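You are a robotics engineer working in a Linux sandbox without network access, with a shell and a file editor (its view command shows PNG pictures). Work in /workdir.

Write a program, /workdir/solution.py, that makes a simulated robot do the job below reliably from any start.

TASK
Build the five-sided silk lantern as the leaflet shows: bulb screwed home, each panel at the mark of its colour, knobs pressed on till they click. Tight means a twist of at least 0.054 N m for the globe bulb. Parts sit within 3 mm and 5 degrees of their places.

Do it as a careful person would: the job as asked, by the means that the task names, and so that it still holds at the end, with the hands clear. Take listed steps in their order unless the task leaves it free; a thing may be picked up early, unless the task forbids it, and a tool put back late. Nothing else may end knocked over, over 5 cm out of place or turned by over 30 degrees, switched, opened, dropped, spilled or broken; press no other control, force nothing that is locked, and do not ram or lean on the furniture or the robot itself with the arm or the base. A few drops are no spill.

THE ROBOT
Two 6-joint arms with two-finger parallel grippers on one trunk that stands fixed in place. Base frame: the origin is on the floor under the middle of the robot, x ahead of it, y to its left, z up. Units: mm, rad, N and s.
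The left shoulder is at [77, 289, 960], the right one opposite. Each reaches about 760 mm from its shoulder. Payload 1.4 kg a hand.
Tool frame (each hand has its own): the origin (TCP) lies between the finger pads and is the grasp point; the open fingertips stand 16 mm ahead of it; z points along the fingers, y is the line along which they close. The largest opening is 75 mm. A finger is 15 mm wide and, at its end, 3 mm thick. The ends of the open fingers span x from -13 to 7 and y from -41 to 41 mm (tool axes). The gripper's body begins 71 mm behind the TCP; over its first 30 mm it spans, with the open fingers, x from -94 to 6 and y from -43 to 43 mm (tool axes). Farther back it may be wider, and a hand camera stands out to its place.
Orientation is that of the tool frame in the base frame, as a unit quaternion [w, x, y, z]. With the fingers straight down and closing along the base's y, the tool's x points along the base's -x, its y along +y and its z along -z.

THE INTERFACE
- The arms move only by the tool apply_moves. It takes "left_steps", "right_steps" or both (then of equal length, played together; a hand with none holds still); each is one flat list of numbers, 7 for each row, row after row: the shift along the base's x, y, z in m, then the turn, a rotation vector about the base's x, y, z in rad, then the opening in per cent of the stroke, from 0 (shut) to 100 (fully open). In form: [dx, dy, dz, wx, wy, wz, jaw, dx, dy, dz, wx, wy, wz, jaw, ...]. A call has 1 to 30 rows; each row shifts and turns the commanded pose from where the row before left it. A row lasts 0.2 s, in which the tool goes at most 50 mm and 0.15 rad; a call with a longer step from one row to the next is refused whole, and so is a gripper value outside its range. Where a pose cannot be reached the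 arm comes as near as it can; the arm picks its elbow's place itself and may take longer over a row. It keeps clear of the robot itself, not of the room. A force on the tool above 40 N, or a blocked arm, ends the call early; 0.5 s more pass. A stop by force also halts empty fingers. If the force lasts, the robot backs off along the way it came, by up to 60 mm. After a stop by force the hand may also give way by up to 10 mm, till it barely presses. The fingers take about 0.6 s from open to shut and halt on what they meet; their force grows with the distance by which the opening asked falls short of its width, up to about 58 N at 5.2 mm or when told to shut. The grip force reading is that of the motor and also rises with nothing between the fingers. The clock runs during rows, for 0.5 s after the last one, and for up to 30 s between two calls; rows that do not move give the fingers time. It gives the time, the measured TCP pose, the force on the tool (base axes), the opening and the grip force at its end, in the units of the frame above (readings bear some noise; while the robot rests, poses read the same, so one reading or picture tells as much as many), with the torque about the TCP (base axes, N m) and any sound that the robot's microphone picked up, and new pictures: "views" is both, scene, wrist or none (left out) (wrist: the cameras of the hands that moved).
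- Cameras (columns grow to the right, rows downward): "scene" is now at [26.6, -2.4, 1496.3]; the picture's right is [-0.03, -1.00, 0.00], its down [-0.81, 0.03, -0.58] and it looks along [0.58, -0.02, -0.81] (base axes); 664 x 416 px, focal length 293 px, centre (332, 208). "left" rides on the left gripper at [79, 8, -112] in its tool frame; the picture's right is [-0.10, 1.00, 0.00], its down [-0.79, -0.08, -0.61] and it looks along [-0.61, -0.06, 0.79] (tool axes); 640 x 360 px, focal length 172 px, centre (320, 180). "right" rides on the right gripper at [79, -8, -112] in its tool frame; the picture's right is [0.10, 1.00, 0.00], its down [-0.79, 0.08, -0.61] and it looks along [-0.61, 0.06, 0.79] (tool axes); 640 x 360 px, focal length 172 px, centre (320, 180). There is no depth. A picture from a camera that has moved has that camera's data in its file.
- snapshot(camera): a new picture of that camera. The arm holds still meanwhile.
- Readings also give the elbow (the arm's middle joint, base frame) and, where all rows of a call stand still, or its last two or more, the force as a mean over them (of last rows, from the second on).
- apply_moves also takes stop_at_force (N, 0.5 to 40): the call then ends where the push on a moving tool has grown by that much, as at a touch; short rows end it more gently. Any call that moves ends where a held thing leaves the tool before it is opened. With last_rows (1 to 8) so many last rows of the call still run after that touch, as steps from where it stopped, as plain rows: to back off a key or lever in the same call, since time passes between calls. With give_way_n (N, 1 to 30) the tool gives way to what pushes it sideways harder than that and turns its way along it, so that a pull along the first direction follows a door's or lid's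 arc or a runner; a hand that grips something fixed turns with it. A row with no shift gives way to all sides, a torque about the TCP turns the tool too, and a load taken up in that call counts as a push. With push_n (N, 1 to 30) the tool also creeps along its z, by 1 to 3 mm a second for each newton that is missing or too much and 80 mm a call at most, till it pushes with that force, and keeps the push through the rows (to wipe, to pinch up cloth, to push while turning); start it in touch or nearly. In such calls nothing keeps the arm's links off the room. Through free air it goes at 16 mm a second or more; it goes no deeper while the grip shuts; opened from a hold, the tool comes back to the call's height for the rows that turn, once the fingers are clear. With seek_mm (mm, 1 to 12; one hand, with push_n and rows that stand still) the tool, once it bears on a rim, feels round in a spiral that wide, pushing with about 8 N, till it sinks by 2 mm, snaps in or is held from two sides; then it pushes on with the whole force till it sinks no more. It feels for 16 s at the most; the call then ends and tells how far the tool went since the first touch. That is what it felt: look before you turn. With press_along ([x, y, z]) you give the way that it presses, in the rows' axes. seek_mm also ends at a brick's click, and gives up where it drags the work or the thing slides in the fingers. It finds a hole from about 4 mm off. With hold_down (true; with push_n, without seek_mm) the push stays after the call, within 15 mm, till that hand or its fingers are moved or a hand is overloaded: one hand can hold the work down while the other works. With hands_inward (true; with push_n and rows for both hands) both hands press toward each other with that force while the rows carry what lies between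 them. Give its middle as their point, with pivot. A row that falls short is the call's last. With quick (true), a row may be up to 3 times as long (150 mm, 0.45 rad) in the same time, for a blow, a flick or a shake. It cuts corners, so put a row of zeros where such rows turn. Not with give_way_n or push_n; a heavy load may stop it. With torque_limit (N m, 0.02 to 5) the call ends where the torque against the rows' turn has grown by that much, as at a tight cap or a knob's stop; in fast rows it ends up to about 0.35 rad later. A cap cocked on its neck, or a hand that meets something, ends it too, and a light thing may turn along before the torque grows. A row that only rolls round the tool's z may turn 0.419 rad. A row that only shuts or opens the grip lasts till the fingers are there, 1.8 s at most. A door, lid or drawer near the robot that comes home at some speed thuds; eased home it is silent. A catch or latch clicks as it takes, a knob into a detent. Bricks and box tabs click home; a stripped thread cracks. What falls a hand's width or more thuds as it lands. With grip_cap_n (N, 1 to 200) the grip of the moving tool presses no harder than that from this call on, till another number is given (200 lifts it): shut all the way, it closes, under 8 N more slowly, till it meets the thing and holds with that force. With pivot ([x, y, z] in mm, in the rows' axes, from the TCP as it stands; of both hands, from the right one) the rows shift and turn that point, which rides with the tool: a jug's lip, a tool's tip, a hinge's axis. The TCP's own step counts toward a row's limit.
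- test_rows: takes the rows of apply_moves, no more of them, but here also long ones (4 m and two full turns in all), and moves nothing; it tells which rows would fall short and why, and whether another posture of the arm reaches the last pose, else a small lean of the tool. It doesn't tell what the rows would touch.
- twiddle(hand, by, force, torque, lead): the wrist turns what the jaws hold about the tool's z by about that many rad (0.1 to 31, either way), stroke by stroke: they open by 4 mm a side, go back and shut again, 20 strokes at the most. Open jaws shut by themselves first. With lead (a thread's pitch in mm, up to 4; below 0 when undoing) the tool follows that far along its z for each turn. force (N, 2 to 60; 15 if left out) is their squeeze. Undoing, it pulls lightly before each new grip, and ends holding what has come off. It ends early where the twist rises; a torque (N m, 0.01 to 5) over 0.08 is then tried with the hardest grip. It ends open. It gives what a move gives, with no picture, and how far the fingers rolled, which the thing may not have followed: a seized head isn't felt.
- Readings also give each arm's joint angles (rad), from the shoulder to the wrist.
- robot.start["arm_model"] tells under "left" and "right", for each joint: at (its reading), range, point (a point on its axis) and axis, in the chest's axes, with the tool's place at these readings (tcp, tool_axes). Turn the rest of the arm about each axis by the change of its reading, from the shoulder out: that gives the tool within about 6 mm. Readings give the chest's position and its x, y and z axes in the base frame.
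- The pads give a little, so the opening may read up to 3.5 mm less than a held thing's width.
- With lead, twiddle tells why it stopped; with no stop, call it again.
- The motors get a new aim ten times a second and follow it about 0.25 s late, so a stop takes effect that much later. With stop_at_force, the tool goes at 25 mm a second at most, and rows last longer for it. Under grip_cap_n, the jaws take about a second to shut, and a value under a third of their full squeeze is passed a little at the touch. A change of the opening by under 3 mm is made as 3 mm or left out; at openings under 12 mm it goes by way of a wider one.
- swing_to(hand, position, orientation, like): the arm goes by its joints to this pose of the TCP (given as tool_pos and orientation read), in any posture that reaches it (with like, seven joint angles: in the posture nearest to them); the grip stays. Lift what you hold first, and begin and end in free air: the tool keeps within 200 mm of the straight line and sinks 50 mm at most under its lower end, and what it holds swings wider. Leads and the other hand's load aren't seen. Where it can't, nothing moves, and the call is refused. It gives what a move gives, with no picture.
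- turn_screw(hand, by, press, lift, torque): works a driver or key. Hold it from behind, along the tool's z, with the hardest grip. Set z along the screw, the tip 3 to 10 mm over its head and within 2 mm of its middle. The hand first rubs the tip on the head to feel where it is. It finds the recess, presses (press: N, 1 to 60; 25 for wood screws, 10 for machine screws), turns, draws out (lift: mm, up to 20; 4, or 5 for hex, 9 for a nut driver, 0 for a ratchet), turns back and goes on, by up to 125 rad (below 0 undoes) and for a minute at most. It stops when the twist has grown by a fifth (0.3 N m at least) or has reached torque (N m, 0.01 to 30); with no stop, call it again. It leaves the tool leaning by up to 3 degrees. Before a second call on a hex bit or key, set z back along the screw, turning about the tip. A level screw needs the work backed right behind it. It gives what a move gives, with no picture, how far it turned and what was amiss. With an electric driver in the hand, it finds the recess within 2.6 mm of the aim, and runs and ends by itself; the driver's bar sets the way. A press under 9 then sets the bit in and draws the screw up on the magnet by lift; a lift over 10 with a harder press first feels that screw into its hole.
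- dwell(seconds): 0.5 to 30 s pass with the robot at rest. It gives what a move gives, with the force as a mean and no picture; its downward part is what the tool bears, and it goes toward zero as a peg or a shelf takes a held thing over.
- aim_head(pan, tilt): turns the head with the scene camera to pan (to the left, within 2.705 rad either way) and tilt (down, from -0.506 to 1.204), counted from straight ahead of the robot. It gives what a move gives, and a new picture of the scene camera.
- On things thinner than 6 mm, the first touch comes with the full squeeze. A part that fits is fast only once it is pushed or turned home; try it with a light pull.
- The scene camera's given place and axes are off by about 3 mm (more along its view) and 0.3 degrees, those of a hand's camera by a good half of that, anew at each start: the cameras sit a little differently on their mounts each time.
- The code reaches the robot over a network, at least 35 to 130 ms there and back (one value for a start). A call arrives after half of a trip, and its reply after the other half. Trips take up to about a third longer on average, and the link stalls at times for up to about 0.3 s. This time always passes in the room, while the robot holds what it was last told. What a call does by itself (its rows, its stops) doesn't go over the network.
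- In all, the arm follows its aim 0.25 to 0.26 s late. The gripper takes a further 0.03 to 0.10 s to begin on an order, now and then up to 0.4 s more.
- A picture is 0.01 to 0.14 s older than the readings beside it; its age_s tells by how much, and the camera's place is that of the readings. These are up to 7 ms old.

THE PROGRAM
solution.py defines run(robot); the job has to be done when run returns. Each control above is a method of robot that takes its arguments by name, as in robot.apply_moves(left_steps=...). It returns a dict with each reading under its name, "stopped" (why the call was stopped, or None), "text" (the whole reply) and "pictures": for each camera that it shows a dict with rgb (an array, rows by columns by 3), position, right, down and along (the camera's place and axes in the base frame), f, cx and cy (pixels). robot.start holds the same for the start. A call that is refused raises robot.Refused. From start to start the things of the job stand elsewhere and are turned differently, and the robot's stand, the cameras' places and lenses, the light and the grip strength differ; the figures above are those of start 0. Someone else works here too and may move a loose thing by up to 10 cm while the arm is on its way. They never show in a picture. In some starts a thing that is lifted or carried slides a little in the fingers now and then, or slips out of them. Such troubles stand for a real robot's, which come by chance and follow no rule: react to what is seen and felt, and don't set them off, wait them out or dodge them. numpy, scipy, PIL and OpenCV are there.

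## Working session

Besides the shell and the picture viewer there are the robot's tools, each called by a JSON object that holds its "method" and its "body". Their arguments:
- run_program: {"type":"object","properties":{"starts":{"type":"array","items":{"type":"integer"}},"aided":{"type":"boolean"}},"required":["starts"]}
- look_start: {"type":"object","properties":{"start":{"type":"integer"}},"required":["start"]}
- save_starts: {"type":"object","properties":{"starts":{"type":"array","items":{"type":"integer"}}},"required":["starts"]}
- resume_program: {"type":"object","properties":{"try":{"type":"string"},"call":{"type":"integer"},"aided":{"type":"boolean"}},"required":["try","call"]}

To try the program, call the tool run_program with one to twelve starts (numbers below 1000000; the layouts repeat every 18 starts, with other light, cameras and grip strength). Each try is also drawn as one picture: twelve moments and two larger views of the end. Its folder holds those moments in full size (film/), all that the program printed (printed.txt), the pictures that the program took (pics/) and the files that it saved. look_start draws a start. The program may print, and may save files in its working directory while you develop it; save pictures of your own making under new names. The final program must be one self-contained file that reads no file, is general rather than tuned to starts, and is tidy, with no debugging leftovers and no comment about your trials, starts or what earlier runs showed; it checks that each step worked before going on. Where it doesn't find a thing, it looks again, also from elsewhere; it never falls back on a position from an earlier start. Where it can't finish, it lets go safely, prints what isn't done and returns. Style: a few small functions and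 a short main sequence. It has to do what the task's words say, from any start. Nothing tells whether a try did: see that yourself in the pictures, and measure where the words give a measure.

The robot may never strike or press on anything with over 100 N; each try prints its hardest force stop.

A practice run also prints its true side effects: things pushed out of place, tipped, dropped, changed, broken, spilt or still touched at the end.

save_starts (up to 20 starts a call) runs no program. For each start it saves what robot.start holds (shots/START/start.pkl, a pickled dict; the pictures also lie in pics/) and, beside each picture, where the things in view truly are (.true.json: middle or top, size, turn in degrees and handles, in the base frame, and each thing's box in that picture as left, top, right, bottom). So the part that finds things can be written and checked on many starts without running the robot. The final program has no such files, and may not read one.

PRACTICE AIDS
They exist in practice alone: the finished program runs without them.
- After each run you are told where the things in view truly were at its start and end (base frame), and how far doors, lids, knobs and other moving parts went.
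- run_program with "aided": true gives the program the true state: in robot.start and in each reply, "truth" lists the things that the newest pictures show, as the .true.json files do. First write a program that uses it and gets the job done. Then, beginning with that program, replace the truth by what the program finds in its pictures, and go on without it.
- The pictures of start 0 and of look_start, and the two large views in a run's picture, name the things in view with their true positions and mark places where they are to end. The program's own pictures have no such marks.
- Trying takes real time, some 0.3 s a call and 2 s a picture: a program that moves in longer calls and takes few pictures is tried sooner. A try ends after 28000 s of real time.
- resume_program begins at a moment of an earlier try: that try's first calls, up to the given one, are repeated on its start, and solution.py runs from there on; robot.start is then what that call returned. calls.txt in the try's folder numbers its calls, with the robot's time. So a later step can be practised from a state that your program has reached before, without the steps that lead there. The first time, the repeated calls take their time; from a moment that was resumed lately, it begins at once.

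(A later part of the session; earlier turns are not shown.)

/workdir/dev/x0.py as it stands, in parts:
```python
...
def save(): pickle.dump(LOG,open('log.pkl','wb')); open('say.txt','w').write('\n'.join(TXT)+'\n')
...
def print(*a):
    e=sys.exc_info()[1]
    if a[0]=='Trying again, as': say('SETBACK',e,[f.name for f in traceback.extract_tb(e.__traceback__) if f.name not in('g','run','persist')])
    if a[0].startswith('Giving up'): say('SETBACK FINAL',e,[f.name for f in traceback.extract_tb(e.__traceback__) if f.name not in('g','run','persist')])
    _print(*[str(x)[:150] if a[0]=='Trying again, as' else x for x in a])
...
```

{"method": "run_program", "body": {"starts": [412,413,414,415,416,417,418,419,420,421,422,423]}}

```text
start 412: the program ran to its end; ended at 1181 s after 742 calls; force stops 0; side effects: none; picture: runs/068_start412/film.png
truly, at the start (base frame, mm): lantern base middle [426.0, -31.0, 770.0], turned -88.0 degrees; grooved post middle [545.0, -253.0, 816.0], turned -177.0 degrees; blue silk panel middle [369.0, -272.0, 801.0], turned 6.0 degrees; grooved post middle [547.0, -298.0, 816.0], turned -177.0 degrees; red silk panel middle [377.0, -348.0, 801.0], turned 6.0 degrees; grooved post middle [550.0, -343.0, 816.0], turned -177.0 degrees; yellow silk panel middle [366.0, -240.0, 801.0], turned 6.0 degrees; grooved post middle [552.0, -388.0, 816.0], turned -177.0 degrees; green silk panel middle [373.0, -312.0, 801.0], turned 6.0 degrees; grooved post middle [554.0, -433.0, 816.0], turned -177.0 degrees; purple silk panel middle [381.0, -379.0, 801.0], turned 6.0 degrees; five-sided crown ring middle [512.0, 179.0, 745.0], turned -89.0 degrees; globe bulb middle [548.0, 346.0, 756.0], turned 94.0 degrees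; brass ball knob middle [370.0, 132.0, 750.0], turned -56.0 degrees; brass ball knob middle [390.0, 190.0, 750.0], turned 63.0 degrees; brass ball knob middle [328.0, 142.0, 750.0], turned 79.0 degrees
truly, at the end (base frame, mm): lantern base middle [378.0, -103.0, 770.0], turned -68.0 degrees; grooved post middle [436.0, -79.0, 832.0], turned 22.0 degrees; blue silk panel middle [400.0, -57.0, 829.0], turned -32.0 degrees; grooved post middle [363.0, -34.0, 832.0], turned 96.0 degrees; red silk panel middle [331.0, -62.0, 829.0], turned 41.0 degrees; grooved post middle [415.0, -162.0, 832.0], turned -50.0 degrees; yellow silk panel middle [315.0, -129.0, 829.0], turned 112.0 degrees; grooved post middle [299.0, -90.0, 832.0], turned 166.0 degrees; green silk panel middle [372.0, -165.0, 829.0], turned 4.0 degrees; grooved post middle [331.0, -168.0, 832.0], turned -122.0 degrees; purple silk panel middle [426.0, -120.0, 829.0], turned 76.0 degrees; five-sided crown ring middle [364.0, -114.0, 890.0], turned 149.0 degrees; globe bulb middle [369.0, -106.0, 818.0], turned 81.0 degrees; brass ball knob middle [331.0, -168.0, 905.0], turned -100.0 degrees; brass ball knob middle [436.0, -79.0, 905.0], turned 93.0 degrees; brass ball knob middle [415.0, -162.0, 905.0], turned 35.0 degrees
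Trying again, as the left arm was stopped: stopped in row 5 (left hand): the held thing left the tool; the commanded pose is now the measured one
The lantern is built.

start 413: the program ran to its end; ended at 1378 s after 797 calls; force stops 0; side effects: none; picture: runs/068_start413/film.png
truly, at the start (base frame, mm): lantern base middle [460.0, 6.0, 770.0], turned -178.0 degrees; grooved post middle [563.0, -144.0, 816.0], turned 180.0 degrees; blue silk panel middle [446.0, -180.0, 801.0], turned -23.0 degrees; grooved post middle [563.0, -189.0, 816.0], turned 180.0 degrees; red silk panel middle [416.0, -250.0, 801.0], turned -23.0 degrees; grooved post middle [563.0, -234.0, 816.0], turned 180.0 degrees; yellow silk panel middle [459.0, -151.0, 801.0], turned -23.0 degrees; grooved post middle [562.0, -279.0, 816.0], turned 180.0 degrees; green silk panel middle [430.0, -217.0, 801.0], turned -23.0 degrees; grooved post middle [562.0, -324.0, 816.0], turned 180.0 degrees; purple silk panel middle [404.0, -279.0, 801.0], turned -23.0 degrees; five-sided crown ring middle [564.0, 280.0, 745.0], turned -90.0 degrees; globe bulb middle [579.0, 412.0, 756.0], turned -108.0 degrees; brass ball knob middle [432.0, 248.0, 750.0], turned 71.0 degrees; brass ball knob middle [416.0, 164.0, 750.0], turned 169.0 degrees; brass ball knob middle [359.0, 193.0, 750.0], turned 0.0 degrees
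truly, at the end (base frame, mm): lantern base middle [416.0, -8.0, 770.0], turned 151.0 degrees; grooved post middle [486.0, 32.0, 832.0], turned 25.0 degrees; blue silk panel middle [428.0, -57.0, 829.0], turned 7.0 degrees; grooved post middle [411.0, 73.0, 832.0], turned 97.0 degrees; red silk panel middle [478.0, -9.0, 829.0], turned 79.0 degrees; grooved post middle [470.0, -51.0, 832.0], turned -47.0 degrees; yellow silk panel middle [449.0, 52.0, 829.0], turned -29.0 degrees; grooved post middle [350.0, 14.0, 832.0], turned 170.0 degrees; green silk panel middle [380.0, 43.0, 829.0], turned 44.0 degrees; grooved post middle [386.0, -62.0, 832.0], turned -119.0 degrees; purple silk panel middle [368.0, -24.0, 829.0], turned 116.0 degrees; five-sided crown ring middle [427.0, -5.0, 890.0], turned -136.0 degrees; globe bulb middle [421.0, 1.0, 818.0], turned -16.0 degrees; brass ball knob middle [386.0, -62.0, 905.0], turned 78.0 degrees; brass ball knob middle [486.0, 32.0, 905.0], turned -126.0 degrees; brass ball knob middle [470.0, -51.0, 905.0], turned -8.0 degrees
Trying again, as the left arm was stopped: out of reach
Trying again, as the bulb lies elsewhere than it seemed
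The lantern is built.

start 414: the program ran to its end; ended at 1221 s after 758 calls; force stops 0; side effects: none; picture: runs/068_start414/film.png
truly, at the start (base frame, mm): lantern base middle [547.0, -46.0, 770.0], turned -94.0 degrees; grooved post middle [610.0, -222.0, 816.0], turned 175.0 degrees; blue silk panel middle [437.0, -288.0, 801.0], turned -10.0 degrees; grooved post middle [606.0, -267.0, 816.0], turned 175.0 degrees; red silk panel middle [424.0, -364.0, 801.0], turned -10.0 degrees; grooved post middle [603.0, -312.0, 816.0], turned 175.0 degrees; yellow silk panel middle [443.0, -257.0, 801.0], turned -10.0 degrees; grooved post middle [599.0, -357.0, 816.0], turned 175.0 degrees; green silk panel middle [430.0, -328.0, 801.0], turned -10.0 degrees; grooved post middle [595.0, -402.0, 816.0], turned 175.0 degrees; purple silk panel middle [418.0, -395.0, 801.0], turned -10.0 degrees; five-sided crown ring middle [580.0, 177.0, 745.0], turned -89.0 degrees; globe bulb middle [564.0, 357.0, 756.0], turned 150.0 degrees; brass ball knob middle [360.0, 29.0, 750.0], turned -43.0 degrees; brass ball knob middle [457.0, 170.0, 750.0], turned -114.0 degrees; brass ball knob middle [379.0, 136.0, 750.0], turned -147.0 degrees
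truly, at the end (base frame, mm): lantern base middle [421.0, -112.0, 770.0], turned -74.0 degrees; grooved post middle [481.0, -95.0, 832.0], turned 16.0 degrees; blue silk panel middle [448.0, -69.0, 829.0], turned -38.0 degrees; grooved post middle [414.0, -43.0, 832.0], turned 87.0 degrees; red silk panel middle [378.0, -67.0, 829.0], turned 34.0 degrees; grooved post middle [452.0, -175.0, 832.0], turned -57.0 degrees; yellow silk panel middle [355.0, -131.0, 829.0], turned 106.0 degrees; grooved post middle [344.0, -90.0, 832.0], turned 160.0 degrees; green silk panel middle [410.0, -173.0, 829.0], turned -1.0 degrees; grooved post middle [367.0, -172.0, 832.0], turned -129.0 degrees; purple silk panel middle [466.0, -135.0, 829.0], turned 70.0 degrees; five-sided crown ring middle [417.0, -123.0, 890.0], turned -146.0 degrees; globe bulb middle [412.0, -115.0, 818.0], turned 62.0 degrees; brass ball knob middle [481.0, -95.0, 905.0], turned 28.0 degrees; brass ball knob middle [367.0, -172.0, 905.0], turned -162.0 degrees; brass ball knob middle [452.0, -175.0, 905.0], turned -167.0 degrees
Trying again, as the bulb has turned in the fingers
The lantern is built.

start 415: the program ran to its end; ended at 1248 s after 754 calls; force stops 0; side effects: none; picture: runs/068_start415/film.png
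truly, at the start (base frame, mm): lantern base middle [378.0, -112.0, 770.0], turned 84.0 degrees; grooved post middle [456.0, -280.0, 816.0], turned 172.0 degrees; blue silk panel middle [306.0, -347.0, 801.0], turned 12.0 degrees; grooved post middle [449.0, -324.0, 816.0], turned 172.0 degrees; red silk panel middle [322.0, -422.0, 801.0], turned 12.0 degrees; grooved post middle [442.0, -369.0, 816.0], turned 172.0 degrees; yellow silk panel middle [299.0, -316.0, 801.0], turned 12.0 degrees; grooved post middle [436.0, -413.0, 816.0], turned 172.0 degrees; green silk panel middle [314.0, -387.0, 801.0], turned 12.0 degrees; grooved post middle [429.0, -458.0, 816.0], turned 172.0 degrees; purple silk panel middle [329.0, -453.0, 801.0], turned 12.0 degrees; five-sided crown ring middle [386.0, 137.0, 745.0], turned -102.0 degrees; globe bulb middle [391.0, 316.0, 756.0], turned 115.0 degrees; brass ball knob middle [189.0, -122.0, 750.0], turned -76.0 degrees; brass ball knob middle [241.0, 152.0, 750.0], turned -52.0 degrees; brass ball knob middle [236.0, 61.0, 750.0], turned -118.0 degrees
truly, at the end (base frame, mm): lantern base middle [347.0, -113.0, 770.0], turned 78.0 degrees; grooved post middle [422.0, -86.0, 832.0], turned 24.0 degrees; blue silk panel middle [303.0, -139.0, 829.0], turned 115.0 degrees; grooved post middle [349.0, -44.0, 832.0], turned 96.0 degrees; red silk panel middle [363.0, -174.0, 829.0], turned 6.0 degrees; grooved post middle [405.0, -169.0, 832.0], turned -48.0 degrees; yellow silk panel middle [413.0, -128.0, 829.0], turned 78.0 degrees; grooved post middle [286.0, -100.0, 832.0], turned 168.0 degrees; green silk panel middle [386.0, -65.0, 829.0], turned -30.0 degrees; grooved post middle [321.0, -178.0, 832.0], turned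 -120.0 degrees; purple silk panel middle [317.0, -72.0, 829.0], turned 42.0 degrees; five-sided crown ring middle [362.0, -122.0, 890.0], turned -138.0 degrees; globe bulb middle [356.0, -115.0, 818.0], turned 72.0 degrees; brass ball knob middle [321.0, -178.0, 905.0], turned 65.0 degrees; brass ball knob middle [405.0, -169.0, 905.0], turned -106.0 degrees; brass ball knob middle [422.0, -86.0, 905.0], turned 68.0 degrees
Trying again, as the fingers missed the ring
Trying again, as the ring is not where it was
The lantern is built.

start 416: the program ran to its end; ended at 1101 s after 667 calls; force stops 0; side effects: none; picture: runs/068_start416/film.png
truly, at the start (base frame, mm): lantern base middle [385.0, -187.0, 770.0], turned -173.0 degrees; grooved post middle [513.0, -349.0, 816.0], turned 180.0 degrees; blue silk panel middle [376.0, -417.0, 801.0], turned 1.0 degrees; grooved post middle [513.0, -394.0, 816.0], turned 180.0 degrees; red silk panel middle [377.0, -494.0, 801.0], turned 1.0 degrees; grooved post middle [512.0, -439.0, 816.0], turned 180.0 degrees; yellow silk panel middle [375.0, -386.0, 801.0], turned 1.0 degrees; grooved post middle [512.0, -484.0, 816.0], turned 180.0 degrees; green silk panel middle [376.0, -458.0, 801.0], turned 1.0 degrees; grooved post middle [512.0, -529.0, 816.0], turned 180.0 degrees; purple silk panel middle [378.0, -525.0, 801.0], turned 1.0 degrees; five-sided crown ring middle [462.0, 75.0, 745.0], turned -90.0 degrees; globe bulb middle [445.0, 250.0, 756.0], turned 75.0 degrees; brass ball knob middle [333.0, 23.0, 750.0], turned 107.0 degrees; brass ball knob middle [319.0, -32.0, 750.0], turned -75.0 degrees; brass ball knob middle [276.0, 38.0, 750.0], turned -139.0 degrees
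truly, at the end (base frame, mm): lantern base middle [336.0, -161.0, 770.0], turned -123.0 degrees; grooved post middle [384.0, -110.0, 832.0], turned 40.0 degrees; blue silk panel middle [386.0, -152.0, 829.0], turned 93.0 degrees; grooved post middle [388.0, -194.0, 832.0], turned -33.0 degrees; red silk panel middle [343.0, -99.0, 829.0], turned -15.0 degrees; grooved post middle [302.0, -88.0, 832.0], turned 112.0 degrees; yellow silk panel middle [278.0, -124.0, 829.0], turned 57.0 degrees; grooved post middle [310.0, -225.0, 832.0], turned -106.0 degrees; green silk panel middle [282.0, -192.0, 829.0], turned -50.0 degrees; grooved post middle [256.0, -159.0, 832.0], turned -177.0 degrees; purple silk panel middle [349.0, -210.0, 829.0], turned 21.0 degrees; five-sided crown ring middle [335.0, -149.0, 890.0], turned -51.0 degrees; globe bulb middle [328.0, -155.0, 818.0], turned 73.0 degrees; brass ball knob middle [310.0, -224.0, 905.0], turned -133.0 degrees; brass ball knob middle [383.0, -110.0, 905.0], turned -29.0 degrees; brass ball knob middle [388.0, -194.0, 905.0], turned -46.0 degrees
The lantern is built.

start 417: the program ran to its end; ended at 1184 s after 707 calls; force stops 0; side effects: none; picture: runs/068_start417/film.png
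truly, at the start (base frame, mm): lantern base middle [353.0, -152.0, 770.0], turned -94.0 degrees; grooved post middle [447.0, -340.0, 816.0], turned -179.0 degrees; blue silk panel middle [310.0, -343.0, 801.0], turned 10.0 degrees; grooved post middle [448.0, -385.0, 816.0], turned -179.0 degrees; red silk panel middle [323.0, -419.0, 801.0], turned 10.0 degrees; grooved post middle [448.0, -430.0, 816.0], turned -179.0 degrees; yellow silk panel middle [304.0, -312.0, 801.0], turned 10.0 degrees; grooved post middle [449.0, -475.0, 816.0], turned -179.0 degrees; green silk panel middle [317.0, -383.0, 801.0], turned 10.0 degrees; grooved post middle [450.0, -520.0, 816.0], turned -179.0 degrees; purple silk panel middle [329.0, -450.0, 801.0], turned 10.0 degrees; five-sided crown ring middle [414.0, 128.0, 745.0], turned -86.0 degrees; globe bulb middle [302.0, 276.0, 756.0], turned -57.0 degrees; brass ball knob middle [260.0, 10.0, 750.0], turned -53.0 degrees; brass ball knob middle [210.0, 63.0, 750.0], turned -30.0 degrees; brass ball knob middle [271.0, 195.0, 750.0], turned -84.0 degrees
truly, at the end (base frame, mm): lantern base middle [337.0, -130.0, 770.0], turned -74.0 degrees; grooved post middle [396.0, -113.0, 832.0], turned 16.0 degrees; blue silk panel middle [362.0, -87.0, 829.0], turned -37.0 degrees; grooved post middle [329.0, -61.0, 832.0], turned 88.0 degrees; red silk panel middle [294.0, -85.0, 829.0], turned 35.0 degrees; grooved post middle [368.0, -192.0, 832.0], turned -55.0 degrees; yellow silk panel middle [271.0, -150.0, 829.0], turned 106.0 degrees; grooved post middle [259.0, -109.0, 832.0], turned 160.0 degrees; green silk panel middle [325.0, -192.0, 829.0], turned -1.0 degrees; grooved post middle [283.0, -190.0, 832.0],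 turned -128.0 degrees; purple silk panel middle [382.0, -153.0, 829.0], turned 70.0 degrees; five-sided crown ring middle [336.0, -131.0, 890.0], turned -74.0 degrees; globe bulb middle [327.0, -133.0, 818.0], turned 22.0 degrees; brass ball knob middle [396.0, -113.0, 905.0], turned 15.0 degrees; brass ball knob middle [259.0, -109.0, 905.0], turned 127.0 degrees; brass ball knob middle [368.0, -192.0, 905.0], turned -121.0 degrees
Trying again, as the knob is not where it was
The lantern is built.

start 418: the program ran to its end; ended at 1355 s after 822 calls; force stops 0; side effects: none; picture: runs/068_start418/film.png
truly, at the start (base frame, mm): lantern base middle [488.0, 45.0, 770.0], turned -84.0 degrees; grooved post middle [559.0, -179.0, 816.0], turned -177.0 degrees; blue silk panel middle [408.0, -182.0, 801.0], turned 27.0 degrees; grooved post middle [561.0, -224.0, 816.0], turned -177.0 degrees; red silk panel middle [443.0, -250.0, 801.0], turned 27.0 degrees; grooved post middle [563.0, -269.0, 816.0], turned -177.0 degrees; yellow silk panel middle [394.0, -154.0, 801.0], turned 27.0 degrees; grooved post middle [565.0, -314.0, 816.0], turned -177.0 degrees; green silk panel middle [427.0, -218.0, 801.0], turned 27.0 degrees; grooved post middle [567.0, -359.0, 816.0], turned -177.0 degrees; purple silk panel middle [458.0, -278.0, 801.0], turned 27.0 degrees; five-sided crown ring middle [523.0, 287.0, 745.0], turned 94.0 degrees; globe bulb middle [499.0, 422.0, 756.0], turned -120.0 degrees; brass ball knob middle [323.0, 63.0, 750.0], turned -137.0 degrees; brass ball knob middle [334.0, 126.0, 750.0], turned 153.0 degrees; brass ball knob middle [299.0, 185.0, 750.0], turned -99.0 degrees
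truly, at the end (base frame, mm): lantern base middle [419.0, -2.0, 770.0], turned -62.0 degrees; grooved post middle [474.0, 28.0, 832.0], turned 29.0 degrees; blue silk panel middle [435.0, 46.0, 829.0], turned -26.0 degrees; grooved post middle [397.0, 65.0, 832.0], turned 102.0 degrees; red silk panel middle [368.0, 33.0, 829.0], turned 47.0 degrees; grooved post middle [462.0, -56.0, 832.0], turned -44.0 degrees; yellow silk panel middle [359.0, -35.0, 829.0], turned 118.0 degrees; grooved post middle [339.0, 3.0, 832.0], turned 172.0 degrees; green silk panel middle [420.0, -64.0, 829.0], turned 11.0 degrees; grooved post middle [379.0, -72.0, 832.0], turned -115.0 degrees; purple silk panel middle [468.0, -15.0, 829.0], turned 83.0 degrees; five-sided crown ring middle [401.0, -5.0, 890.0], turned 83.0 degrees; globe bulb middle [410.0, -6.0, 818.0], turned 163.0 degrees; brass ball knob middle [379.0, -72.0, 905.0], turned 52.0 degrees; brass ball knob middle [474.0, 28.0, 905.0], turned 159.0 degrees; brass ball knob middle [462.0, -56.0, 905.0], turned -123.0 degrees
The lantern is built.

start 419: the program ran to its end; ended at 1229 s after 770 calls; force stops 0; side effects: none; picture: runs/068_start419/film.png
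truly, at the start (base frame, mm): lantern base middle [383.0, -102.0, 770.0], turned 89.0 degrees; grooved post middle [487.0, -286.0, 816.0], turned -172.0 degrees; blue silk panel middle [325.0, -359.0, 801.0], turned 5.0 degrees; grooved post middle [493.0, -331.0, 816.0], turned -172.0 degrees; red silk panel middle [331.0, -435.0, 801.0], turned 5.0 degrees; grooved post middle [500.0, -375.0, 816.0], turned -172.0 degrees; yellow silk panel middle [322.0, -328.0, 801.0], turned 5.0 degrees; grooved post middle [506.0, -420.0, 816.0], turned -172.0 degrees; green silk panel middle [328.0, -400.0, 801.0], turned 5.0 degrees; grooved post middle [512.0, -465.0, 816.0], turned -172.0 degrees; purple silk panel middle [334.0, -467.0, 801.0], turned 5.0 degrees; five-sided crown ring middle [459.0, 109.0, 745.0], turned -90.0 degrees; globe bulb middle [456.0, 291.0, 756.0], turned -93.0 degrees; brass ball knob middle [271.0, 33.0, 750.0], turned -7.0 degrees; brass ball knob middle [341.0, 55.0, 750.0], turned 126.0 degrees; brass ball knob middle [344.0, 112.0, 750.0], turned -35.0 degrees
truly, at the end (base frame, mm): lantern base middle [348.0, -108.0, 770.0], turned 98.0 degrees; grooved post middle [410.0, -56.0, 832.0], turned 43.0 degrees; blue silk panel middle [317.0, -147.0, 829.0], turned -46.0 degrees; grooved post middle [422.0, -140.0, 832.0], turned -28.0 degrees; red silk panel middle [383.0, -159.0, 829.0], turned 26.0 degrees; grooved post middle [327.0, -41.0, 832.0], turned 115.0 degrees; yellow silk panel middle [416.0, -98.0, 829.0], turned 98.0 degrees; grooved post middle [345.0, -177.0, 832.0], turned -100.0 degrees; green silk panel middle [369.0, -49.0, 829.0], turned -10.0 degrees; grooved post middle [287.0, -116.0, 832.0], turned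 -172.0 degrees; purple silk panel middle [307.0, -79.0, 829.0], turned 62.0 degrees; five-sided crown ring middle [366.0, -110.0, 890.0], turned -118.0 degrees; globe bulb middle [358.0, -106.0, 818.0], turned 16.0 degrees; brass ball knob middle [410.0, -56.0, 905.0], turned -39.0 degrees; brass ball knob middle [345.0, -177.0, 905.0], turned -115.0 degrees; brass ball knob middle [287.0, -116.0, 905.0], turned -51.0 degrees
The lantern is built.

start 420: the program ran to its end; ended at 1196 s after 709 calls; force stops 1, the hardest at 40 N; side effects: none; picture: runs/068_start420/film.png
truly, at the start (base frame, mm): lantern base middle [321.0, -136.0, 770.0], turned 111.0 degrees; grooved post middle [449.0, -342.0, 816.0], turned 172.0 degrees; blue silk panel middle [309.0, -394.0, 801.0], turned -7.0 degrees; grooved post middle [442.0, -386.0, 816.0], turned 172.0 degrees; red silk panel middle [300.0, -470.0, 801.0], turned -7.0 degrees; grooved post middle [436.0, -431.0, 816.0], turned 172.0 degrees; yellow silk panel middle [313.0, -362.0, 801.0], turned -7.0 degrees; grooved post middle [430.0, -476.0, 816.0], turned 172.0 degrees; green silk panel middle [304.0, -434.0, 801.0], turned -7.0 degrees; grooved post middle [424.0, -520.0, 816.0], turned 172.0 degrees; purple silk panel middle [297.0, -501.0, 801.0], turned -7.0 degrees; five-sided crown ring middle [420.0, 119.0, 745.0], turned -88.0 degrees; globe bulb middle [292.0, 283.0, 757.0], turned 178.0 degrees; brass ball knob middle [221.0, 34.0, 750.0], turned 27.0 degrees; brass ball knob middle [264.0, 59.0, 750.0], turned -60.0 degrees; brass ball knob middle [206.0, 137.0, 750.0], turned 35.0 degrees
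truly, at the end (base frame, mm): lantern base middle [321.0, -133.0, 770.0], turned 104.0 degrees; grooved post middle [377.0, -76.0, 832.0], turned 50.0 degrees; blue silk panel middle [293.0, -175.0, 829.0], turned -41.0 degrees; grooved post middle [397.0, -158.0, 832.0], turned -23.0 degrees; red silk panel middle [361.0, -181.0, 829.0], turned 32.0 degrees; grooved post middle [293.0, -69.0, 832.0], turned 122.0 degrees; yellow silk panel middle [387.0, -118.0, 829.0], turned 104.0 degrees; grooved post middle [325.0, -203.0, 832.0], turned -94.0 degrees; green silk panel middle [335.0, -72.0, 829.0], turned -5.0 degrees; grooved post middle [261.0, -148.0, 832.0], turned -165.0 degrees; purple silk panel middle [277.0, -108.0, 829.0], turned 67.0 degrees; five-sided crown ring middle [339.0, -134.0, 890.0], turned -112.0 degrees; globe bulb middle [331.0, -131.0, 818.0], turned 94.0 degrees; brass ball knob middle [378.0, -76.0, 905.0], turned -170.0 degrees; brass ball knob middle [397.0, -158.0, 905.0], turned 163.0 degrees; brass ball knob middle [261.0, -148.0, 905.0], turned -26.0 degrees
Trying again, as the right arm was stopped: stopped in row 2 (right hand): the force on the tool passed its limit at 40 N (the readings are from after the stop); the commanded pose is now the measured one
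The lantern is built.

start 421: the program ran to its end; ended at 1157 s after 730 calls; force stops 0; side effects: none; picture: runs/068_start421/film.png
truly, at the start (base frame, mm): lantern base middle [473.0, -95.0, 770.0], turned 168.0 degrees; grooved post middle [547.0, -285.0, 816.0], turned 176.0 degrees; blue silk panel middle [384.0, -298.0, 801.0], turned 25.0 degrees; grooved post middle [544.0, -330.0, 816.0], turned 176.0 degrees; red silk panel middle [416.0, -368.0, 801.0], turned 25.0 degrees; grooved post middle [541.0, -375.0, 816.0], turned 176.0 degrees; yellow silk panel middle [370.0, -270.0, 801.0], turned 25.0 degrees; grooved post middle [538.0, -420.0, 816.0], turned 176.0 degrees; green silk panel middle [401.0, -335.0, 801.0], turned 25.0 degrees; grooved post middle [535.0, -464.0, 816.0], turned 176.0 degrees; purple silk panel middle [430.0, -396.0, 801.0], turned 25.0 degrees; five-sided crown ring middle [515.0, 188.0, 745.0], turned -89.0 degrees; globe bulb middle [544.0, 345.0, 756.0], turned 124.0 degrees; brass ball knob middle [334.0, 108.0, 750.0], turned 158.0 degrees; brass ball knob middle [355.0, 162.0, 750.0], turned -82.0 degrees; brass ball knob middle [395.0, 170.0, 750.0], turned 23.0 degrees
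truly, at the end (base frame, mm): lantern base middle [369.0, -115.0, 770.0], turned 168.0 degrees; grooved post middle [424.0, -57.0, 832.0], turned 42.0 degrees; blue silk panel middle [394.0, -158.0, 829.0], turned 24.0 degrees; grooved post middle [433.0, -142.0, 832.0], turned -30.0 degrees; red silk panel middle [428.0, -99.0, 829.0], turned 96.0 degrees; grooved post middle [342.0, -39.0, 832.0], turned 113.0 degrees; yellow silk panel middle [383.0, -48.0, 829.0], turned -12.0 degrees; grooved post middle [356.0, -176.0, 832.0], turned -102.0 degrees; green silk panel middle [320.0, -76.0, 829.0], turned 60.0 degrees; grooved post middle [299.0, -113.0, 832.0], turned -174.0 degrees; purple silk panel middle [327.0, -144.0, 829.0], turned -48.0 degrees; five-sided crown ring middle [378.0, -110.0, 890.0], turned -120.0 degrees; globe bulb middle [371.0, -105.0, 818.0], turned 69.0 degrees; brass ball knob middle [433.0, -142.0, 905.0], turned 139.0 degrees; brass ball knob middle [356.0, -176.0, 905.0], turned -101.0 degrees; brass ball knob middle [424.0, -57.0, 905.0], turned -42.0 degrees
The lantern is built.

start 422: the program ran to its end; ended at 1299 s after 790 calls; force stops 0; side effects: none; picture: runs/068_start422/film.png
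truly, at the start (base frame, mm): lantern base middle [394.0, -98.0, 770.0], turned -91.0 degrees; grooved post middle [445.0, -245.0, 816.0], turned 176.0 degrees; blue silk panel middle [311.0, -389.0, 801.0], turned 2.0 degrees; grooved post middle [442.0, -290.0, 816.0], turned 176.0 degrees; red silk panel middle [313.0, -466.0, 801.0], turned 2.0 degrees; grooved post middle [439.0, -335.0, 816.0], turned 176.0 degrees; yellow silk panel middle [310.0, -358.0, 801.0], turned 2.0 degrees; grooved post middle [436.0, -380.0, 816.0], turned 176.0 degrees; green silk panel middle [312.0, -430.0, 801.0], turned 2.0 degrees; grooved post middle [433.0, -425.0, 816.0], turned 176.0 degrees; purple silk panel middle [314.0, -497.0, 801.0], turned 2.0 degrees; five-sided crown ring middle [397.0, 122.0, 745.0], turned -92.0 degrees; globe bulb middle [288.0, 293.0, 757.0], turned -65.0 degrees; brass ball knob middle [253.0, -88.0, 750.0], turned 9.0 degrees; brass ball knob middle [251.0, -25.0, 750.0], turned -175.0 degrees; brass ball knob middle [242.0, 73.0, 750.0], turned -83.0 degrees
truly, at the end (base frame, mm): lantern base middle [365.0, -138.0, 770.0], turned -125.0 degrees; grooved post middle [413.0, -89.0, 832.0], turned 38.0 degrees; blue silk panel middle [414.0, -131.0, 829.0], turned 91.0 degrees; grooved post middle [415.0, -174.0, 832.0], turned -35.0 degrees; red silk panel middle [372.0, -77.0, 829.0], turned -17.0 degrees; grooved post middle [332.0, -65.0, 832.0], turned 109.0 degrees; yellow silk panel middle [308.0, -100.0, 829.0], turned 55.0 degrees; grooved post middle [335.0, -201.0, 832.0], turned -106.0 degrees; green silk panel middle [310.0, -167.0, 829.0], turned -53.0 degrees; grooved post middle [284.0, -134.0, 832.0], turned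 -179.0 degrees; purple silk panel middle [375.0, -188.0, 829.0], turned 19.0 degrees; five-sided crown ring middle [364.0, -127.0, 890.0], turned -53.0 degrees; globe bulb middle [356.0, -133.0, 818.0], turned 144.0 degrees; brass ball knob middle [415.0, -174.0, 905.0], turned -53.0 degrees; brass ball knob middle [413.0, -89.0, 905.0], turned 32.0 degrees; brass ball knob middle [284.0, -134.0, 905.0], turned 155.0 degrees
The lantern is built.

start 423: the program ran to its end; ended at 1126 s after 682 calls; force stops 0; side effects: none; picture: runs/068_start423/film.png
truly, at the start (base frame, mm): lantern base middle [427.0, -33.0, 770.0], turned 97.0 degrees; grooved post middle [566.0, -243.0, 816.0], turned 172.0 degrees; blue silk panel middle [418.0, -281.0, 801.0], turned -8.0 degrees; grooved post middle [559.0, -287.0, 816.0], turned 172.0 degrees; red silk panel middle [407.0, -357.0, 801.0], turned -8.0 degrees; grooved post middle [553.0, -332.0, 816.0], turned 172.0 degrees; yellow silk panel middle [422.0, -250.0, 801.0], turned -8.0 degrees; grooved post middle [546.0, -376.0, 816.0], turned 172.0 degrees; green silk panel middle [412.0, -321.0, 801.0], turned -8.0 degrees; grooved post middle [540.0, -421.0, 816.0], turned 172.0 degrees; purple silk panel middle [403.0, -388.0, 801.0], turned -8.0 degrees; five-sided crown ring middle [511.0, 231.0, 745.0], turned -83.0 degrees; globe bulb middle [514.0, 412.0, 756.0], turned 62.0 degrees; brass ball knob middle [321.0, 112.0, 750.0], turned -5.0 degrees; brass ball knob middle [384.0, 132.0, 750.0], turned -64.0 degrees; brass ball knob middle [377.0, 223.0, 750.0], turned 17.0 degrees
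truly, at the end (base frame, mm): lantern base middle [367.0, -100.0, 770.0], turned 97.0 degrees; grooved post middle [430.0, -50.0, 832.0], turned 42.0 degrees; blue silk panel middle [334.0, -138.0, 829.0], turned -48.0 degrees; grooved post middle [440.0, -134.0, 832.0], turned -29.0 degrees; red silk panel middle [401.0, -152.0, 829.0], turned 25.0 degrees; grooved post middle [347.0, -33.0, 832.0], turned 114.0 degrees; yellow silk panel middle [435.0, -93.0, 829.0], turned 97.0 degrees; grooved post middle [363.0, -169.0, 832.0], turned -101.0 degrees; green silk panel middle [388.0, -41.0, 829.0], turned -11.0 degrees; grooved post middle [306.0, -107.0, 832.0], turned -174.0 degrees; purple silk panel middle [327.0, -70.0, 829.0], turned 61.0 degrees; five-sided crown ring middle [385.0, -103.0, 890.0], turned -119.0 degrees; globe bulb middle [377.0, -99.0, 818.0], turned 63.0 degrees; brass ball knob middle [440.0, -134.0, 905.0], turned -25.0 degrees; brass ball knob middle [363.0, -169.0, 905.0], turned -97.0 degrees; brass ball knob middle [430.0, -50.0, 905.0], turned 45.0 degrees
The lantern is built.
```

```bash
cd /workdir && cmp solution.py tmp/solution_068.py && echo same; cat tmp/chk/sheet.py; ls; ls tries 2>/dev/null | tail -20
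```

```text
same
import sys,glob,json,numpy as np
from PIL import Image,ImageDraw
run=sys.argv[1]; rows=[l.split('|') for l in open(f'/workdir/tmp/chk/{run}.txt')]
out=Image.new('RGB',(4*400,3*400))
for i,r in enumerate(rows):
    s=r[0].split()[0]; d=f'/workdir/runs/{run}_start{s}'
    im=Image.open(sorted(glob.glob(d+'/film/*.png'))[-1]).convert('RGB')
    cam=json.load(open(sorted(glob.glob(d+'/pics/*scene.json'))[-1]))
    p=np.array([*map(float,r[3].split()),840])-cam['position']
    u=cam['cx']+cam['f']*(p@cam['right'])/(p@cam['along'])-cam['cx']+im.width/2; v=cam['f']*(p@cam['down'])/(p@cam['along'])+im.height/2
    t=im.crop((int(u-55),int(v-55),int(u+55),int(v+55))).resize((400,400),Image.LANCZOS); ImageDraw.Draw(t).text((4,4),s,fill='yellow')
    out.paste(t,(i%4*400,i//4*400))
out.save('/workdir/tmp/chk/sheet.png')
dev
pics
runs
shots
solution.py
src
start0
tmp
```

```bash
cd /workdir; ls -d runs/068*; ls runs/068_start412 runs/068_start412/film; cat runs/068_start412/printed.txt; cat tmp/chk/m.py; head -2 tmp/chk/060.txt
```

```text
runs/068_start412
runs/068_start413
runs/068_start414
runs/068_start415
runs/068_start416
runs/068_start417
runs/068_start418
runs/068_start419
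runs/068_start420
runs/068_start421
runs/068_start422
runs/068_start423
runs/068_start412:
calls.txt
film
film.png
pics
printed.txt
solution.py

runs/068_start412/film:
00_0s.png
01_76s.png
02_114s.png
03_162s.png
04_234s.png
05_290s.png
06_409s.png
07_507s.png
08_693s.png
09_950s.png
10_1054s.png
11_1181s.png
Trying again, as the left arm was stopped: stopped in row 5 (left hand): the held thing left the tool; the commanded pose is now the measured one
The lantern is built.
import sys,numpy as np
for l in open(sys.argv[1]):
    a,p,s,b=l.split('|'); n,x,y,yaw=map(float,a.split())
    c0=np.radians(yaw+90); c=np.array([x,y])-10.1*np.array([np.cos(c0),np.sin(c0)])
    P=np.array([q.split() for q in p.split(',')],float); S=np.array([q.split() for q in s.split(',')],float)
    wrap=lambda d,m:(d+m/2)%m-m/2
    k=np.round((np.arctan2(*(P[:,:2]-c).T[::-1])-c0)/np.radians(72)); ang=c0+k*np.radians(72)
    dp=np.linalg.norm(P[:,:2]-c-72.2*np.c_[np.cos(ang),np.sin(ang)],axis=1); ap=wrap(P[:,2]-np.degrees(ang),360)
    ang=c0+np.radians(36+72*np.arange(5))
    ds=np.linalg.norm(S[:,:2]-c-58.4*np.c_[np.cos(ang),np.sin(ang)],axis=1); as_=wrap(S[:,2]-np.degrees(ang)-90,180)
    print(int(n),'posts max %.1f mm %.0f deg, holes %s'%(dp.max(),abs(ap).max(),sorted((k%5).astype(int).tolist())),'| panels (b,r,y,g,p on sides 0..4) max %.1f mm %.0f deg'%(ds.max(),abs(as_).max()),'| bulb %.1f'%np.linalg.norm(np.array(b.split(),float)-c))
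198 436 -89 -123 | 483 -38 39, 488 -123 -33, 402 -16 111, 409 -153 -105, 355 -87 -177 | 486 -81 93, 443 -27 -15, 378 -52 57, 382 -120 -51, 448 -138 21 | 427 -83
199 344 -107 78 | 419 -80 24, 346 -38 97, 403 -163 -46, 283 -95 169, 319 -172 -120 | 301 -134 115, 361 -168 6, 411 -122 79, 382 -58 -29, 314 -67 42 | 354 -109
```

```bash
cd /workdir; for d in runs/068_start*; do echo "== $d"; cat $d/printed.txt | cut -c1-220 | head -20; done
```

```text
== runs/068_start412
Trying again, as the left arm was stopped: stopped in row 5 (left hand): the held thing left the tool; the commanded pose is now the measured one
The lantern is built.
== runs/068_start413
Trying again, as the left arm was stopped: out of reach
Trying again, as the bulb lies elsewhere than it seemed
The lantern is built.
== runs/068_start414
Trying again, as the bulb has turned in the fingers
The lantern is built.
== runs/068_start415
Trying again, as the fingers missed the ring
Trying again, as the ring is not where it was
The lantern is built.
== runs/068_start416
The lantern is built.
== runs/068_start417
Trying again, as the knob is not where it was
The lantern is built.
== runs/068_start418
The lantern is built.
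== runs/068_start419
The lantern is built.
== runs/068_start420
Trying again, as the right arm was stopped: stopped in row 2 (right hand): the force on the tool passed its limit at 40 N (the readings are from after the stop); the commanded pose is now the measured one
The lantern is built.
== runs/068_start421
The lantern is built.
== runs/068_start422
The lantern is built.
== runs/068_start423
The lantern is built.
```

View /workdir/runs/068_start412/film.png

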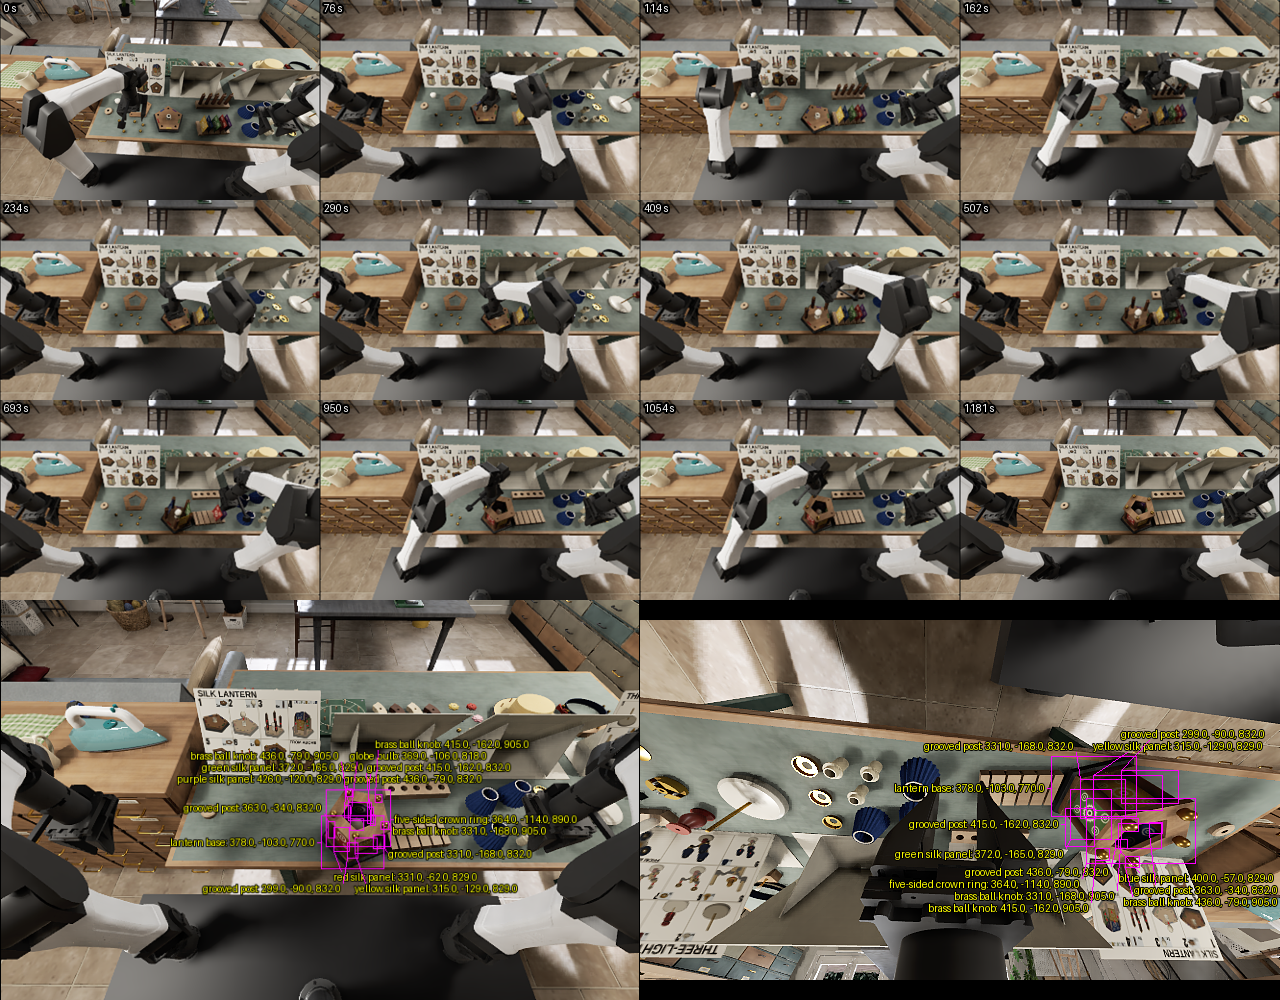

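```bash
cd /workdir; python -c "
from PIL import Image; import glob
print(Image.open('runs/068_start412/film.png').size, Image.open('runs/068_start412/film/11_1181s.png').size)"; head -5 runs/068_start412/calls.txt | cut -c1-250; grep -n -i "left the tool\|stopped" runs/068_start412/calls.txt | cut -c1-250 | head; grep -n -i "passed its limit" runs/068_start420/calls.txt | cut -c1-250 | head
```

```text
(1280, 1000) (640, 400)
1 0.9 s swing_to
2 1.9 s apply_moves
3 2.6 s swing_to
4 5.2 s apply_moves
5 6.3 s aim_head
```

```bash
cd /workdir; cat > tmp/chk/sheet2.py <<'E'
import glob,numpy as np
from PIL import Image,ImageDraw
out=Image.new('RGB',(4*400,3*400))
for i,d in enumerate(sorted(glob.glob('/workdir/runs/068_start*'))):
    f=np.array(Image.open(d+'/film.png').convert('RGB')).astype(int)[600:1000,:640]
    m=(f[...,0]>220)&(f[...,1]<60)&(f[...,2]>220)
    ys,xs=np.nonzero(m); u=(np.percentile(xs,2)+np.percentile(xs,98))/2; v=(np.percentile(ys,2)+np.percentile(ys,98))/2
    im=Image.open(sorted(glob.glob(d+'/film/*.png'))[-1]).convert('RGB')
    t=im.crop((int(u-55),int(v-55),int(u+55),int(v+55))).resize((400,400),Image.LANCZOS); ImageDraw.Draw(t).text((4,4),d[-3:],fill='yellow')
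    out.paste(t,(i%4*400,i//4*400))
out.save('/workdir/tmp/chk/sheet068.png')
E
python tmp/chk/sheet2.py; awk '{print}' runs/068_start412/calls.txt | wc -l; ls runs/068_start412/pics | head -60 | tr '\n' ' '
```

```text
742
000_left.json 000_left.png 000_right.json 000_right.png 000_scene.json 000_scene.png 006_scene.json 006_scene.png 009_left.json 009_left.png 013_right.json 013_right.png 015_right.json 015_right.png 018_right.json 018_right.png 021_right.json 021_right.png 026_right.json 026_right.png 029_right.json 029_right.png 031_right.json 031_right.png 036_right.json 036_right.png 040_left.json 040_left.png 043_left.json 043_left.png 046_left.json 046_left.png 055_left.json 055_left.png 059_left.json 059_left.png 060_right.json 060_right.png 066_left.json 066_left.png 067_right.json 067_right.png 085_left.json 085_left.png 086_right.json 086_right.png 090_left.json 090_left.png 095_right.json 095_right.png 172_right.json 172_right.png 175_right.json 175_right.png 178_right.json 178_right.png 182_right.json 182_right.png 184_right.json 184_right.png 
```

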